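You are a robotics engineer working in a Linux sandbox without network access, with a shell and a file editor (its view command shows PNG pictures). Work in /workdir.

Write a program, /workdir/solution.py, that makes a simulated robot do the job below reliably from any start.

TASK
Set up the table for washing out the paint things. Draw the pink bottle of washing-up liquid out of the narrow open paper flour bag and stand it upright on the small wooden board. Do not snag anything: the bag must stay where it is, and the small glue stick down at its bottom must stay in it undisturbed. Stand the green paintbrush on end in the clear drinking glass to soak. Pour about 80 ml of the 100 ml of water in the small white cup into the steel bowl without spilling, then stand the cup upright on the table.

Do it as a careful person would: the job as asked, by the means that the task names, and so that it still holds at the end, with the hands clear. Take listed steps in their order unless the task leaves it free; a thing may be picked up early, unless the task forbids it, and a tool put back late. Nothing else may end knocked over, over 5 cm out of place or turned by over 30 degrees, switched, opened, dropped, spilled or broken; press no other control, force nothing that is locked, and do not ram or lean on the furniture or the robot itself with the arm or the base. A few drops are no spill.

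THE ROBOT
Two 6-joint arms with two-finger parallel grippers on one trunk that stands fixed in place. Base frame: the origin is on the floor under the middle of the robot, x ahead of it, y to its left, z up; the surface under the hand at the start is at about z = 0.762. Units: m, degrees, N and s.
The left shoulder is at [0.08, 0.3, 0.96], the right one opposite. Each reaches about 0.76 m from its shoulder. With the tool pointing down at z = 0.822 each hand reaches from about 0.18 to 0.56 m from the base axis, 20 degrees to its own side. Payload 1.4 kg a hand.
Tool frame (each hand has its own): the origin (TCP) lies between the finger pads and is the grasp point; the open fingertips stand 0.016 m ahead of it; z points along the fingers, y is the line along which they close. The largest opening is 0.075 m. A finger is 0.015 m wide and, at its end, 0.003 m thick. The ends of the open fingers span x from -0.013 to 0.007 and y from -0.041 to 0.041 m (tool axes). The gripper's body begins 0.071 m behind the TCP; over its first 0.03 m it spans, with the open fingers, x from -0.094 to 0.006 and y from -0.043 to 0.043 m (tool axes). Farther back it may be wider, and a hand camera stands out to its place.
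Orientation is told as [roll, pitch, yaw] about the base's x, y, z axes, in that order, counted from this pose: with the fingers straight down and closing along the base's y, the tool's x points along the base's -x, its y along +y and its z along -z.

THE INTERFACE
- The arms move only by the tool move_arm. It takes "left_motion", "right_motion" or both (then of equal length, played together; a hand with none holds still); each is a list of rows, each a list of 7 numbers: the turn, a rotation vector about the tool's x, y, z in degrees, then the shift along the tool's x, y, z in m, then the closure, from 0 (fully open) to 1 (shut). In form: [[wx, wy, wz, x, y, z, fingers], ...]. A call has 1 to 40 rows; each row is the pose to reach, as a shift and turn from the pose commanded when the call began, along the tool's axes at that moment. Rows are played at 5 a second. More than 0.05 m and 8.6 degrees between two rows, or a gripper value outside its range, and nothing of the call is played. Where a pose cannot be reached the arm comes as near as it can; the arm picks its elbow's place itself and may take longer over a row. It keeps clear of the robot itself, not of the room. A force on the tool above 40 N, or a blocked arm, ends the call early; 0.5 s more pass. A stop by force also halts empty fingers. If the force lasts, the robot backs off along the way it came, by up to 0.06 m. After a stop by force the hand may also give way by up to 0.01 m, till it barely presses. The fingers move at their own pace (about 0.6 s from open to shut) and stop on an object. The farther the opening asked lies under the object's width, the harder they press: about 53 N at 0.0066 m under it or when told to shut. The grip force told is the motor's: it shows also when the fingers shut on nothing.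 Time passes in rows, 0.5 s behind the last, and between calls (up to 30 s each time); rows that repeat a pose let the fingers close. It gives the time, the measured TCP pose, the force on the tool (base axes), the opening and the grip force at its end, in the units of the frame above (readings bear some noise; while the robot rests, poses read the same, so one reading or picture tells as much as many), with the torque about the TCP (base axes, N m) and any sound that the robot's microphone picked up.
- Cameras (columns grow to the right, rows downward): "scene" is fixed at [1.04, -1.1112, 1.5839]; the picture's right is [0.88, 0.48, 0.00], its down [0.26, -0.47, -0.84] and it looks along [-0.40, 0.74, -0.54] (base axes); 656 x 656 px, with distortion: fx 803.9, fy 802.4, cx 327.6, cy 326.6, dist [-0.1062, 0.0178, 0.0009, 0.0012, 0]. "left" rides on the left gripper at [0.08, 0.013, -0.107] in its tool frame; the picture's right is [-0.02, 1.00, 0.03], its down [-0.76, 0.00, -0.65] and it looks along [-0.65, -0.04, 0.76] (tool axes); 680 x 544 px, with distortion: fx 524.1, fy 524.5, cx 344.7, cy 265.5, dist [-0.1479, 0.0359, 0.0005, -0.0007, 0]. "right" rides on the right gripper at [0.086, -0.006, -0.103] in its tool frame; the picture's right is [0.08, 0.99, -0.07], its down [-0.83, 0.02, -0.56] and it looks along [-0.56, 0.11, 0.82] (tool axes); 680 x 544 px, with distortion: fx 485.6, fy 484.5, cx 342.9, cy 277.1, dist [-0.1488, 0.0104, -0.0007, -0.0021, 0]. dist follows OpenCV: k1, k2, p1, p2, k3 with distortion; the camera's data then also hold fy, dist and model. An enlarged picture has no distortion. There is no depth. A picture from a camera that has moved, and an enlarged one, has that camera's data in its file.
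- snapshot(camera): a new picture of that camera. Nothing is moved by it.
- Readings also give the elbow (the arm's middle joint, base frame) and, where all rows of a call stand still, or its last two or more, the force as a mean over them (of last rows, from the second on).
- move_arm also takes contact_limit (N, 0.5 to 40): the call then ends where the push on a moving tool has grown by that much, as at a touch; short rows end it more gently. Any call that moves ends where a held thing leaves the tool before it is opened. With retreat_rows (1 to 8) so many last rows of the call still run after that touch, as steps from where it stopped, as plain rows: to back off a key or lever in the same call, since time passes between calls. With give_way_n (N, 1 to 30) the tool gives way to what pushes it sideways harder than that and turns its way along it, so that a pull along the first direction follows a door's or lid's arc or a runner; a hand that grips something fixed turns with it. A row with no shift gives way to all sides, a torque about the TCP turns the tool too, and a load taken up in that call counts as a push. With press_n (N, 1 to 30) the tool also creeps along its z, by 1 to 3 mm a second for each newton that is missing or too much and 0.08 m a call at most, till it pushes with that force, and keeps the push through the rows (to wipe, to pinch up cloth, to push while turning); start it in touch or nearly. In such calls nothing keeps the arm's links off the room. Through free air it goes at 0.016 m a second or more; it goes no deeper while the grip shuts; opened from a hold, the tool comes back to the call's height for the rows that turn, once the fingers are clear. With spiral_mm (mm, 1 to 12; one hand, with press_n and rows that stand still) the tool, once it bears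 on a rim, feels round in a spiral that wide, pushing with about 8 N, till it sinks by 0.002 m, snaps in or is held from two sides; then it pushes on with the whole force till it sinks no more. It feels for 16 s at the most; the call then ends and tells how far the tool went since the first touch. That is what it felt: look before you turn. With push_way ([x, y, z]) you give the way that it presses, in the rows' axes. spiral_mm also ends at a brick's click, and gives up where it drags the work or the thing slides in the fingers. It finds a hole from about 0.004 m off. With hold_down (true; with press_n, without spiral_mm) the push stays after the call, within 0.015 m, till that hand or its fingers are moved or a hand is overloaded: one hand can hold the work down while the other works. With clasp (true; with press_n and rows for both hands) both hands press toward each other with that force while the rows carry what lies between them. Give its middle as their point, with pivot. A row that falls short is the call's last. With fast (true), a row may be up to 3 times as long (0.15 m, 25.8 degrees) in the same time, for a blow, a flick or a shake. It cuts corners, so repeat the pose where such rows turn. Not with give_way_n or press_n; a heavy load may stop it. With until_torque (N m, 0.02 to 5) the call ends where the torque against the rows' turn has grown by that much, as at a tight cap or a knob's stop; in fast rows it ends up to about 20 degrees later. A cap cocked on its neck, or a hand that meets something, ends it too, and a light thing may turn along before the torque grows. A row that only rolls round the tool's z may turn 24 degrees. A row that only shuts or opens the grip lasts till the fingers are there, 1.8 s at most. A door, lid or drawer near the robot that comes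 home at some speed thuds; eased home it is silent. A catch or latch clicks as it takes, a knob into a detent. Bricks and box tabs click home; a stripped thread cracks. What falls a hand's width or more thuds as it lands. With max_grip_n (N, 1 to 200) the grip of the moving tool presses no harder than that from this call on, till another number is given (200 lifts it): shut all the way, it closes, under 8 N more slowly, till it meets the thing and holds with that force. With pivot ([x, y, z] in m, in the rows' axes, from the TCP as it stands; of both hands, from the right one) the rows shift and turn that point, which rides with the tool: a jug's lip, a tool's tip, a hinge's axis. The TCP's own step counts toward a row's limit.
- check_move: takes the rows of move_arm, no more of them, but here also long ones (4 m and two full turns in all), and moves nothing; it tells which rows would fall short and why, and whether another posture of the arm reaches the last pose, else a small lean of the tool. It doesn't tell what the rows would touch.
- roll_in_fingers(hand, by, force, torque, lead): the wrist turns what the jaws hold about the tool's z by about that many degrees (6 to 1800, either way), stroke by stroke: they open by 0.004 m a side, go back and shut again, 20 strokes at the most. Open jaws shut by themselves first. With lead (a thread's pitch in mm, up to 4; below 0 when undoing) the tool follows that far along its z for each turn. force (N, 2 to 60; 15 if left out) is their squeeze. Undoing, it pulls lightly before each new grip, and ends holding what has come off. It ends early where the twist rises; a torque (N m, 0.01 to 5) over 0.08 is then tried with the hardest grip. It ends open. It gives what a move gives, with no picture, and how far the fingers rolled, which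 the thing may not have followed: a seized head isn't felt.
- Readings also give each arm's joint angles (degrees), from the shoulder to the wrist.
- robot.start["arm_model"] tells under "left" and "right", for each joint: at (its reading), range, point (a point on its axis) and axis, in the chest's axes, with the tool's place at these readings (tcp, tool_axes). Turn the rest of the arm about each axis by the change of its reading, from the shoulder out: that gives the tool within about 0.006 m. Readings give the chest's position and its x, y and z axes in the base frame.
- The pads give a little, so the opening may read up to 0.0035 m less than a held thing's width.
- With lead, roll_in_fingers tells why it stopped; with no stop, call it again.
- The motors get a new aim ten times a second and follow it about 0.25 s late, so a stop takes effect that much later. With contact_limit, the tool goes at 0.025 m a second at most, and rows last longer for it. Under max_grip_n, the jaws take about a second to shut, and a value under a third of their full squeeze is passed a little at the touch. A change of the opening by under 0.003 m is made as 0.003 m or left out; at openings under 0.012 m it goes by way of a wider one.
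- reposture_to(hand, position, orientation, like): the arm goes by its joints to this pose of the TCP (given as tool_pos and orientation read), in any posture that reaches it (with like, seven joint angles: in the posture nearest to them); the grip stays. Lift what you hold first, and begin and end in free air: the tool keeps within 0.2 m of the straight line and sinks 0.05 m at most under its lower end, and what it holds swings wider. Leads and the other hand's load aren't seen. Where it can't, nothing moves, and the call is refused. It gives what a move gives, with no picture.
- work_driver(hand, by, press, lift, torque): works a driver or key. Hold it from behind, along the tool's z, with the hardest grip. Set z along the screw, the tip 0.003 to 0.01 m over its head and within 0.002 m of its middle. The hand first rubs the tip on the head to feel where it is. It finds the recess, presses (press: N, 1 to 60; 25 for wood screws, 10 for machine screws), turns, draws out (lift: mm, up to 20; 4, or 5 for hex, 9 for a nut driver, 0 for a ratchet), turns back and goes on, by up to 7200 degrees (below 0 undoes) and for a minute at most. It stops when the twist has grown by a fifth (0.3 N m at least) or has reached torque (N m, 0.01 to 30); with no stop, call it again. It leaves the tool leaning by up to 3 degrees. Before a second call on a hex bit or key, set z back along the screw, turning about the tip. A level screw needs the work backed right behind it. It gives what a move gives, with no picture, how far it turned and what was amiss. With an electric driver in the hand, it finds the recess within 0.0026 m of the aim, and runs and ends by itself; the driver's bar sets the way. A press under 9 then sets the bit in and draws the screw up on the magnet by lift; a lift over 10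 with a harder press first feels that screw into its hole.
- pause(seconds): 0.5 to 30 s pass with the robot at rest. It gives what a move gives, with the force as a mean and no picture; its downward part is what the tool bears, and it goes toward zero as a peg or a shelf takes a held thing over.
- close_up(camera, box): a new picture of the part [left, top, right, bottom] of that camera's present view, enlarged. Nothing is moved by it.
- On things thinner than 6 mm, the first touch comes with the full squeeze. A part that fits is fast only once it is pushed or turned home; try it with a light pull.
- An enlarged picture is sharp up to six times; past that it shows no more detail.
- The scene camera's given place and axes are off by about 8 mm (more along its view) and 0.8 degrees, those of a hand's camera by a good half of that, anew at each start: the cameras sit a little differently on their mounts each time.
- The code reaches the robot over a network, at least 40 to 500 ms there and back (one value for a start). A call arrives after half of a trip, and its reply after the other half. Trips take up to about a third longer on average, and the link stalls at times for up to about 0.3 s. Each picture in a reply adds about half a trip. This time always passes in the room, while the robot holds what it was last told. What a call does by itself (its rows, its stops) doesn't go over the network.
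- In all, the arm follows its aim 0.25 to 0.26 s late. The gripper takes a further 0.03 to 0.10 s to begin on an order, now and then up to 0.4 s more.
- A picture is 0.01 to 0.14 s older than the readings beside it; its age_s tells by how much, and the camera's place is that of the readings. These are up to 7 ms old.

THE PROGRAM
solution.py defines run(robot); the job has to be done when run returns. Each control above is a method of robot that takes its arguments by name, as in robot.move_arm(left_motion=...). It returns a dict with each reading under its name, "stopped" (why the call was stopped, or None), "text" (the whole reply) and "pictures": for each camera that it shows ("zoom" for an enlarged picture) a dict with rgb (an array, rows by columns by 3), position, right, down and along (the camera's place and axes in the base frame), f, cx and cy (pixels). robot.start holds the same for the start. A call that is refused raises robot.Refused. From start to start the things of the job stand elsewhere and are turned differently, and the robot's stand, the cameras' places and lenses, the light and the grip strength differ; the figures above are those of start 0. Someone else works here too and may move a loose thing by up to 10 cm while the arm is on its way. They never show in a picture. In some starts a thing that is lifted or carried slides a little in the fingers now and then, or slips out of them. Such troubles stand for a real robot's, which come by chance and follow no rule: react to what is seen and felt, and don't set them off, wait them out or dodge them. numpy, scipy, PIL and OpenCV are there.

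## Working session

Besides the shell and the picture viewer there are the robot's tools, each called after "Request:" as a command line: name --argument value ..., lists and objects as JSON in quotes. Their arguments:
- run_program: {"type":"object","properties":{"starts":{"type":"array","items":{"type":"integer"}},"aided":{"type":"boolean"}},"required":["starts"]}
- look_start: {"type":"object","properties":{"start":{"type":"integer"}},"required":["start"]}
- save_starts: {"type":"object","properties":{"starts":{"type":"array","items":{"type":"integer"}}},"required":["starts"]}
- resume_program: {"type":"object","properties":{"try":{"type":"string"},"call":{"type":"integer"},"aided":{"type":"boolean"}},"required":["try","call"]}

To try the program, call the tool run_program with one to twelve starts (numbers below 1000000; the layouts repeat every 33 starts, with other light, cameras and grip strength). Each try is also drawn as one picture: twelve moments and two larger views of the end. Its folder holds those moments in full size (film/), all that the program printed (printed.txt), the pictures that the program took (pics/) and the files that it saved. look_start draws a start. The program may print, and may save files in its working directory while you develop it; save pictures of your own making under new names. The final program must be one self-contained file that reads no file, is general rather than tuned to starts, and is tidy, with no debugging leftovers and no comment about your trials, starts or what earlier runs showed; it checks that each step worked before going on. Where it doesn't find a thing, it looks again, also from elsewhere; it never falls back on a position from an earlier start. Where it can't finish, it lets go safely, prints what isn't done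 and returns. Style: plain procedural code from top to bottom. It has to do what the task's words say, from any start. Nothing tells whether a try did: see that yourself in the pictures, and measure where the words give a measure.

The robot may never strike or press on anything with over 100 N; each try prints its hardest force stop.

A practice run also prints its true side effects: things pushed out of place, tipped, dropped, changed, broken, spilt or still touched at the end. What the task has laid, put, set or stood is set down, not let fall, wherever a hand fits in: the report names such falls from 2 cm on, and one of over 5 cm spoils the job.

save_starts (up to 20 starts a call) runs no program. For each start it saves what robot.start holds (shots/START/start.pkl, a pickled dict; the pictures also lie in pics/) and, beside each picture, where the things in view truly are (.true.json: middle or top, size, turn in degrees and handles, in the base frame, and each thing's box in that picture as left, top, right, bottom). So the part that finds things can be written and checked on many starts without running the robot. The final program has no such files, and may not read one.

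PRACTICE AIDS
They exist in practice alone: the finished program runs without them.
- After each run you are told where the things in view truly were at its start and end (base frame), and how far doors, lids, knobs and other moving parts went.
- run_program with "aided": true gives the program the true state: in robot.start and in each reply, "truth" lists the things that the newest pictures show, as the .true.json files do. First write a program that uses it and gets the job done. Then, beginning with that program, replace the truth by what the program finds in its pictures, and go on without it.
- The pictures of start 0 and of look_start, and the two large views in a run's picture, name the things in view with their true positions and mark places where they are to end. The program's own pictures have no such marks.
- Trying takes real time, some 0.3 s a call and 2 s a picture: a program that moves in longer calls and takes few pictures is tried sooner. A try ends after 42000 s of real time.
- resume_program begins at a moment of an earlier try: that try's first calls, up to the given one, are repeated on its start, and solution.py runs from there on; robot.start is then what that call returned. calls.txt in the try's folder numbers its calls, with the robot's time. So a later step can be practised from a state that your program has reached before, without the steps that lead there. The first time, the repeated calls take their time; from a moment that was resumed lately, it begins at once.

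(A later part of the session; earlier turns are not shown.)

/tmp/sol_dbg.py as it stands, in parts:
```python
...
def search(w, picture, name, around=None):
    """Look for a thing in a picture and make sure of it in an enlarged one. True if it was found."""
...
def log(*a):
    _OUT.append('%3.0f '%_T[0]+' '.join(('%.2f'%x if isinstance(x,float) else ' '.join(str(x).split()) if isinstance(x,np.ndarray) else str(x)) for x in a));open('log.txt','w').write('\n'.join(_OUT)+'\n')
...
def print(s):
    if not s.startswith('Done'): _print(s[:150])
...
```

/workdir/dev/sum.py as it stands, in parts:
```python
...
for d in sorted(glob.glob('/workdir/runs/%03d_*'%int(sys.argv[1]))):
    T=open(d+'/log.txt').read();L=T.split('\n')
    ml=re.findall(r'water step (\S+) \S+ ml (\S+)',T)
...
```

View /workdir/v/m.jpg

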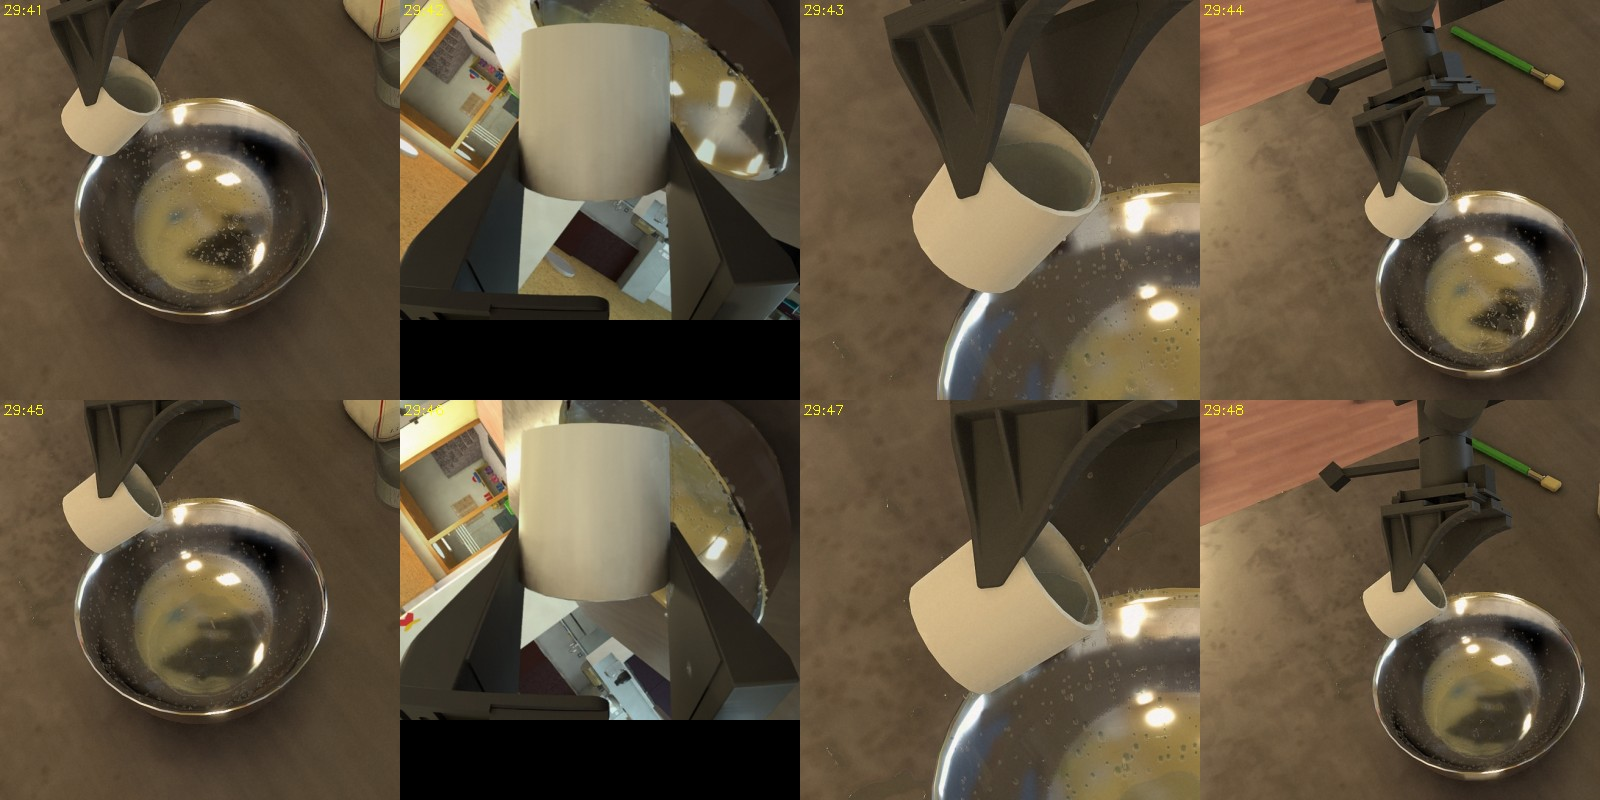

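```bash
cd /workdir; grep -H "pour psi" runs/*/log.txt | sed 's/runs\///; s/\/log.txt//' | cut -c1-140; cat runs/020_start29/printed.txt; cat /tmp/g.py; cat dev/t8.py
```

```text
008_start12:535   pour psi -8 lip [ -1.8 -10.2 89.4] 60.00 grip [ 0.6 0. 39.7] pitch 36
008_start18:447   pour psi 9 lip [-3.7 22.9 82. ] 74.01 grip [ 6.8 5.4 53.5] pitch 37
008_start23:289   pour psi -41 lip [-1.3 -2.9 98.1] 79.02 grip [ 2.8 1.1 40.3] pitch 36
008_start29:525   pour psi -71 lip [-74.6 -31.6 143.8] 99.94 grip [-11.1 3.2 50.5] pitch 26
010_start17:186   pour psi -55 lip [-22.7 -14.9 107.6] 91.64 grip [-3.1 3.9 38.3] pitch 35
010_start5:371   pour psi -37 lip [-7.7 -4.2 96.3] 72.31 grip [ 1.2 1.5 53. ] pitch 28
011_start132:456   pour psi 65 lip [-29.7 10.7 113.9] 98.15 grip [-11.6 -9.3 49. ] pitch 27
011_start40:214   pour psi -50 lip [-20.3 -11.2 100.9] 88.20 grip [-3.4 0.3 37.9] pitch 37
011_start42:366   pour psi 63 lip [ -5.4 4.1 109.1] 85.73 grip [-12.1 11.4 47.1] pitch 21
011_start45:318   pour psi -13 lip [-1.2 -5.6 93.1] 80.27 grip [ 0.2 3.9 58.8] pitch 48
011_start46:279   pour psi 56 lip [ 1.4 3.6 102.3] 78.68 grip [-10.9 3. 46.4] pitch 28
011_start51:345   pour psi 27 lip [ 1.9 4.6 97.6] 78.61 grip [ 0.6 -0.7 42.8] pitch 41
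011_start62:366   pour psi 69 lip [-62.4 11.2 158.6] 123.70 grip [-12.8 6. 57.8] pitch 18
016_start34:353   pour psi -46 lip [-7. -1.1 99.2] 77.03 grip [-0.9 -1.7 37. ] pitch 36
016_start36:262   pour psi 36 lip [ 3.2 -2.2 95.6] 77.89 grip [-1.5 -0.8 37.6] pitch 43
016_start41:222   pour psi 41 lip [ -1.6 7.3 100.3] 76.38 grip [-0.9 -0.5 36. ] pitch 35
016_start44:261   pour psi -48 lip [ -2.7 -0.3 122.8] 64.55 grip [ 0.4 -2.3 35.9] pitch 34
016_start47:298   pour psi 42 lip [-0.7 3.5 96.9] 84.19 grip [ 0.2 1.7 36.2] pitch 44
016_start48:326   pour psi 53 lip [ -0.1 2.1 113.3] 67.21 grip [-2.2 -1.5 32.9] pitch 49
016_start52:317   pour psi 37 lip [-3.7 7.9 96.8] 79.31 grip [-3. 1.6 37. ] pitch 37
016_start53:244   pour psi 51 lip [-21.6 10.8 109.9] 84.29 grip [-1.5 3. 38.2] pitch 34
016_start54:269   pour psi -52 lip [-11. -4.5 104.8] 76.98 grip [-3. -2.9 39.7] pitch 32
016_start55:277   pour psi 45 lip [-12.6 12.8 94.3] 83.35 grip [-1.8 -0.2 40.4] pitch 35
016_start57:268   pour psi 41 lip [ 2.1 4.4 96.1] 73.16 grip [-0.5 -0.5 39.7] pitch 34
016_start58:304   pour psi -44 lip [ -0.7 -4.3 109.1] 77.88 grip [-1.1 0.2 37.9] pitch 35
017_start165:337   pour psi 62 lip [-35.7 9. 116. ] 96.95 grip [-5.4 -7.9 47.4] pitch 28
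017_start50:345   pour psi -56 lip [-25.6 -14.1 106.5] 90.95 grip [ 2.7 -4.6 37.8] pitch 33
017_start59:551   pour psi -46 lip [ 0. -4.2 98.4] 73.31 grip [-1.3 -0.5 37.2] pitch 35
017_start60:479   pour psi -49 lip [-0.8 -4.7 98.1] 74.94 grip [ 2.3 -3. 39.7] pitch 35
017_start61:233   pour psi 53 lip [ -0.4 4.9 104.1] 72.17 grip [-4. -1.7 35.8] pitch 33
017_start63:337   pour psi -28 lip [ -3.7 -12.1 89. ] 72.45 grip [ 4.7 1.1 59.3] pitch 34
017_start64:275   pour psi -53 lip [-6.1 -9.8 96.2] 72.05 grip [ 5.7 -12. 53.7] pitch 22
017_start65:256   pour psi 48 lip [ -1.2 3.6 102.5] 71.74 grip [-1.2 -0.5 37.2] pitch 31
017_start71:349   pour psi 48 lip [ -1.1 6.1 100.6] 83.36 grip [ 0.9 1.8 37.7] pitch 34
017_start75:324   pour psi 54 lip [-21.3 4.2 97.9] 78.14 grip [ 0.1 -9.9 56.2] pitch 22
017_start84:900   pour psi 21 lip [ 7. 5. 91.6] 75.20 grip [-1.5 1.6 40.8] pitch 37
019_start35:270   pour psi -43 lip [-10.8 -0.7 120.3] 89.44 grip [-0. 0. 35.3] pitch 41
019_start37:259   pour psi 26 lip [ -2.1 -1.2 127.5] 67.69 grip [ 0.9 -1.7 36.6] pitch 44
019_start39:252   pour psi -45 lip [ -1.8 1.7 113.7] 94.55 grip [-1.7 -3.3 38.1] pitch 32
019_start43:259   pour psi -31 lip [ -2.8 1.7 126.2] 66.18 grip [ 2.8 6.8 39.9] pitch 35
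019_start47:236   pour psi -42 lip [ -2.2 -3.9 106.8] 65.85 grip [-0.7 0.1 31.8] pitch 36
019_start49:251   pour psi 43 lip [ -3.7 0.8 111.7] 80.82 grip [ 0.1 0.2 37. ] pitch 34
019_start56:311   pour psi 40 lip [ 1.2 -11.5 142.3] 85.23 grip [-0. 0.4 38.7] pitch 34
019_start59:257   pour psi -44 lip [ -1.6 1.5 122. ] 78.51 grip [ 0.4 0.9 37.3] pitch 36
019_start60:308   pour psi 50 lip [ -3. -8.2 131. ] 100.47 grip [11.5 -3.6 55.7] pitch 24
019_start63:263   pour psi -36 lip [ -2.2 2. 124. ] 75.34 grip [ 1.7 0.4 38.2] pitch 39
019_start84:287   pour psi -30 lip [ 3. 0.9 107.6] 79.51 grip [ 1.6 -2.5 59.6] pitch 34
019_start95:414   pour psi 73 lip [-76.2 -6.1 165.2] 140.81 grip [-14. 4.9 54.6] pitch 25
020_start128:258   pour psi 67 lip [-83.7 -8. 168.6] 130.18 grip [-10.3 5.6 56.4] pitch 23
020_start132:100   pour psi 59 lip [-69.1 -9.6 164.3] 137.07 grip [ 1.1 -11.3 37.3] pitch 30
020_start161:112   pour psi -65 lip [-84.8 10.1 156.3] 118.37 grip [-7.6 -7. 55.8] pitch 24
020_start29:131   pour psi 67 lip [-85.1 -3.9 153.5] 120.36 grip [-12.2 -0.9 48.2] pitch 26
020_start62:194   pour psi -69 lip [-73.6 9.5 169.2] 129.07 grip [-14.5 -2.9 52.3] pitch 22
020_start95:219   pour psi -68 lip [-84.8 10.3 153.4] 122.42 grip [-10.1 6.5 48.4] pitch 27
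exec(open('/workdir/dev/pre.py').read())
np.set_printoptions(precision=0)
L=loadrun('19_95');w,p=at_pic(L,97);a=w['arms']['right']
print(a['base'][:3,3]*1000,thing_pose(w,'bowl')[:3,3]*1000,a['offsets']/DEG,camera_seat(w,a)[:3,3]*1000)
here=thing_pose(w,'cup')
def direct(k):
    legs,c,h=taking_legs(w,a,k,'cup',here);m,mc=using_legs(w,a,k,'cup',h);return legs+m,c+mc
src=open('/workdir/src/h_plan.py').read()
for least in sys.argv[1:]:
  exec(src.replace('(dry < 0.005), 0.014, 0.005','(dry < 0.005), 0.016, '+least))
  for _ in range(4):
    P=breed(w,direct);T=P['tools'];h=inverse(T[0][1])@here;g=inverse(h);c=T[-1]@h;d=-c[-1][2,:3]*[1,1,0]
    lip=carried(c,[unit(d)*CUP_TOP+UP*.06])[:,0]-thing_pose(w,'bowl')[:3,3]
    print(least,'%.1f'%P['cost'],'pitch %.0f'%(np.arcsin(-g[2,2])/DEG),'short %.0f z %.0f'%(1000*length(g[:2,3]),1000*g[2,3]),'psi %.0f'%(((heading(d)-heading(g[:3,2]))/DEG+180)%360-180),'dir %.0f'%(heading(c[-1][:3,2])/DEG),lip[1]*1000,lip[-1,2].round(3),'room',np.concatenate([room_at(a,t) for t in T])[5:]/DEG,'clr',1000*np.concatenate([clearance(w,a,joints_for(a,l['tools'][0]),l['near'],l['load'] and ('cup',h),l['gap']) for l in w['legs']]))
exec(open('/workdir/dev/pre.py').read())
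for s in map(int,sys.argv[1:]):
    w=true_world(s);o=f'{s:2d}';t=time.time()
    for n in ('bottle','brush','cup'):
      try:
        p=plan_taking(w,n);o+=f" | {p['arm']['name'][0]} {p['cost']:.1f}"+' '+p['kind'].replace('direct','')
        if n=='cup':
            held=inverse(p['tools'][0][1])@thing_pose(w,n);b=thing_pose(w,'bowl')[:3,3]
            o+=f" p{np.arcsin(-p['tools'][0][1][2,2])/DEG:.0f}"
            if p['kind']=='slide': o+=f' at{inverse(held)[:3,3]*1000}'
            if p['kind']=='direct':
                c=p["tools"][3]@held;d=-c[-1][2,:3]*[1,1,0];lip=carried(c,[unit(d)*CUP_TOP+UP*.06])[:,0]-b
                o+=f" z{inverse(held)[2,3]*1000:.0f} psi{((heading(d)-heading(inverse(held)[:3,2]))/DEG+180)%360-180:.0f} off{length(lip[0,:2])*1000:.0f} h{lip[0,2]*1000:.0f}-{lip[-1,2]*1000:.0f}"
      except RuntimeError: o+=f' | {n} NONE'
      if n=='bottle': note_standing(w,n,thing_pose(w,'board'))
      if n=='brush': del w['things'][n]
    print(o,f'{time.time()-t:.0f}s')
```

```bash
cd /workdir; python3 - <<'E'
import re,glob
for f in sorted(glob.glob('runs/0[012]*/log.txt')):
    o=[];step=''
    for l in open(f):
        if '==' in l: step=l.split()[-1][:3]
        m=re.search(r'^\s*(\d+)\s+grip change \[\s*(\S+)\s+(\S+)\s+(\S+?)\s*\]',l)
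        if m and (abs(float(m[2]))>4 or abs(float(m[3]))>4): o.append(f"{step}@{m[1]}({m[2]},{m[3]},{m[4]})")
        if 'TROUBLE' in l and ('left the tool' in l or 'slipped' in l): o.append(f"{step}@{l.split()[0]}DROP")
    if o: print(f[5:-8],*o)
E
sed -n 1,110p src/b_vision.py
```

```text
008_start18 pou@319DROP pou@321DROP pou@425(12.9,4.1,-1.1)
008_start29 bot@97(3.6,-6.6,-0.2) bru@267(7.6,-1.3,0.2)
011_start132 bot@68DROP bot@131DROP bot@194DROP pou@453(1.7,4.3,1.8)
011_start38 bot@115(-4.7,-0.5,0.1)
011_start42 bot@86DROP bot@178(5.5,1.,0.9)
011_start45 pou@305(19.8,11.6,1.2)
011_start46 pou@263(-7.9,3.5,-0.1)
011_start51 pou@248DROP pou@342(5.5,0.4,-0.3) pou@348(-4.9,-2.3,-0.8) pou@384(16.6,1.2,-0.5)
011_start62 bot@106(7.2,-0.9,-0.3) bru@246(15.7,-8.4,0.1) bru@253(5.5,-1.4,-0.4)
016_start34 bru@231(-5.1,2.1,0.8)
016_start47 bot@68DROP bot@141(0.9,4.2,0.4)
016_start48 bru@197(-4.9,2.4,0.3) pou@313(-4.4,0.6,-4.2) pou@322(4.3,-2.,-2.2)
016_start52 bot@70DROP pou@321(-6.7,3.9,-4.8) pou@330(7.4,-5.3,3.5)
016_start53 bru@154(-9.4,2.5,1.7)
017_start50 pou@352(-7.1,3.1,-5.3) pou@362(6.6,-3.3,4.1)
017_start60 bot@110(-2.9,7.5,0.4) pou@483(-11.5,7.6,-1.8) pou@491(11.2,-8.2,1.)
017_start63 bot@70DROP bot@162(5.6,3.8,0.3) bru@236(-4.1,-0.5,1.) pou@311(9.1,7.8,2.9) pou@322(12.8,-1.3,0.7)
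017_start64 bru@161(1.6,4.2,-1.6)
017_start84 bot@105DROP
017_start95 bot@103(-2.8,4.5,-1.3)
019_start63 bru@178(-4.6,-0.3,-0.8)
019_start84 pou@271(15.,9.3,1.4) pou@285(4.9,-0.2,-0.7)
019_start95 bru@281(7.3,-4.4,0.6) bru@292(-2.1,5.6,-0.1)
020_start128 pou@166DROP
020_start62 pou@93DROP

# ---------------------------------------------------------------- the things' shapes

# A thing's frame lies in the middle of its foot with z up; the brush's lies in its middle with x toward the bristles.
CUP_HEIGHT, CUP_TOP, CUP_FOOT, CUP_WALL, CUP_FLOOR = 0.060, 0.0338, 0.0305, 0.0033, 0.005
BOWL_HEIGHT, BOWL_TOP = 0.092, 0.1095
GLASS_HEIGHT, GLASS_TOP, GLASS_FLOOR = 0.096, 0.0377, 0.009
BOTTLE_HEIGHT, COLLAR_HEIGHT, COLLAR_RADIUS = 0.225, 0.203, 0.015
BOARD_HALF = np.array([0.055, 0.09, 0.006])
BAG_HALF, BAG_FLOOR = np.array([0.0605, 0.0405, 0.094]), 0.003
BRUSH_HALF, BRUSH_RADIUS = 0.101, 0.0065

# Colour axes along which a thing stands out from what is behind it; ANY takes every kind of edge.
ANY = np.zeros(3)
LIGHT = unit(np.array([1.0, 1.0, 1.0]))
GREEN = unit(np.array([-1.0, 1.6, -0.6]))
PINK = unit(np.array([0.7, -1.2, 0.5]))
WOOD = unit(np.array([1.0, 0.1, -1.0]))

# The step in colour at which an edge counts half, for the things whose edges are faint.
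CONTRAST = {"glass": 5.0, "bottle": 11.0}


def arc(radius, z, middle=0.0, half=np.pi):
    angle = middle + np.linspace(-half, half, 49)
    return xyz(radius * np.cos(angle), radius * np.sin(angle), z)


def grazing(eye, radius, z, slope):
    """How far round from the eye's side a cone's wall turns out of sight."""
    return np.arccos(np.clip((radius + slope * (eye[2] - z)) / (length(eye[:2]) + 1e-9), -1, 1))


def flanks(eye, low, high):
    """The two outline edges of a cone's wall between two (radius, z) rings."""
    half = grazing(eye, *low, (high[0] - low[0]) / (high[1] - low[1]))
    radius, z = np.array([low, high]).T
    angles = [heading(eye) - half, heading(eye) + half] if 0.1 < half < 3.0 else []
    return [xyz(radius * np.cos(a), radius * np.sin(a), z) for a in angles]


def cup_edges(eye):
    front, half = heading(eye), grazing(eye, CUP_FOOT, 0, (CUP_TOP - CUP_FOOT) / CUP_HEIGHT)
    middle, top = UP * CUP_HEIGHT / 2, UP * CUP_HEIGHT
    edges = [(line, middle, ANY) for line in flanks(eye, (CUP_FOOT, 0), (CUP_TOP, CUP_HEIGHT))]
    near, far = (front, half), (front + np.pi, np.pi - half)
    edges.append((arc(CUP_FOOT, 0, *(near if eye[2] > 0 else far)), middle, ANY))
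    edges.append((arc(CUP_TOP, CUP_HEIGHT, *(far if eye[2] > CUP_HEIGHT else near)), middle, ANY))
    if eye[2] - CUP_HEIGHT > 0.1 * length(eye):
        edges.append((arc(CUP_TOP - CUP_WALL, CUP_HEIGHT), top, -LIGHT))
    return edges


def bowl_edges(eye):
    return [(arc(BOWL_TOP, BOWL_HEIGHT - 0.001), UP * BOWL_HEIGHT, ANY)]


def glass_edges(eye):
    front, half = heading(eye), grazing(eye, 0.0285, 0, 0.055)
    lines = flanks(eye, (0.0353, 0.055), (GLASS_TOP, 0.094)) + flanks(eye, (0.0293, 0.005), (0.0315, 0.043))
    lines += [arc(0.0363, GLASS_HEIGHT), arc(0.0285, 0.042), arc(0.0281, 0.001, front, half),
              arc(0.027, GLASS_FLOOR, front, half)]
    return [(line, UP * 0.05, ANY) for line in lines]


def bottle_edges(eye):
    front, half = heading(eye), grazing(eye, COLLAR_RADIUS, 0, 0)
    cap = flanks(eye, (COLLAR_RADIUS, 0.196), (COLLAR_RADIUS, 0.208)) + flanks(eye, (0.0097, 0.215), (0.009, 0.222))
    edges = [(line, UP * 0.21, ANY) for line in cap + [arc(0.0083, 0.2237, front + np.pi, np.pi - half)]]
    edges.append((arc(COLLAR_RADIUS, 0.195, front, 0.8 * half), UP * 0.21, -PINK))
    neck = [flanks(eye, (0.0175, 0.175), (0.014, 0.188))]
    return edges + [(line, UP * 0.18, PINK) for lines in neck for line in lines]


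def rounded(half_x, half_y, corner):
    """A rectangle with round corners, as a closed line and its outward directions."""
    angle = np.concatenate([np.linspace(k, k + 1, 6) for k in range(4)] + [[0.0]]) * np.pi / 2
    signs = np.repeat([[1, 1, 0], [-1, 1, 0], [-1, -1, 0], [1, -1, 0], [1, 1, 0]], [6, 6, 6, 6, 1], axis=0)
    outward = xyz(np.cos(angle), np.sin(angle), 0)
    return signs * xyz(half_x - corner, half_y - corner, 0) + corner * outward, outward


def board_edges(eye):
    line, outward = rounded(BOARD_HALF[0], BOARD_HALF[1], 0.0155)
    line[:, 2] = np.where(((eye - line) * outward).sum(1) > 0, 0.0015, 0.0105)
    return [(line, UP * 0.006, WOOD)]


def bag_edges(eye):
    ring, outward = rounded(0.058, 0.037, 0.012)
    bearing = heading((ring - eye) @ turn(2, heading(-eye)))
    facing = ((eye - ring) * outward).sum(1) > 0
    lines = [ring[k] + xyz(0, 0, [0.025, 0.165]) for k in (bearing.argmin(), bearing.argmax()) if facing.any()]
    lines += [ring[k:k + 2] + 0.005 * UP for k in np.flatnonzero(facing[:-1] & facing[1:])]
    return [(line, UP * 0.1, ANY) for line in lines + [ring + 0.1815 * UP]]


def brush_edges(eye):
    side = unit(np.cross([1.0, 0, 0], eye))
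    toward = np.cross(side, [1.0, 0, 0])
    across = np.linspace(-0.9, 0.9, 7)[:, None]
    near = BRUSH_RADIUS * (np.sin(across) * side + np.cos(across) * toward)
    edges = [(xyz([-0.097, 0.046], 0, 0) + s * BRUSH_RADIUS * side, 0 * UP, GREEN) for s in (-1, 1)]
    ends = [((near if eye[0] > -BRUSH_HALF else -near) + [-0.1, 0, 0], 0 * UP, GREEN),
            (near + [0.049, 0, 0], 0 * UP, GREEN)]
    return edges + 3 * ends


def finger_edges(eye):
    """The outline of the wide open fingers, in the tool's frame."""
```

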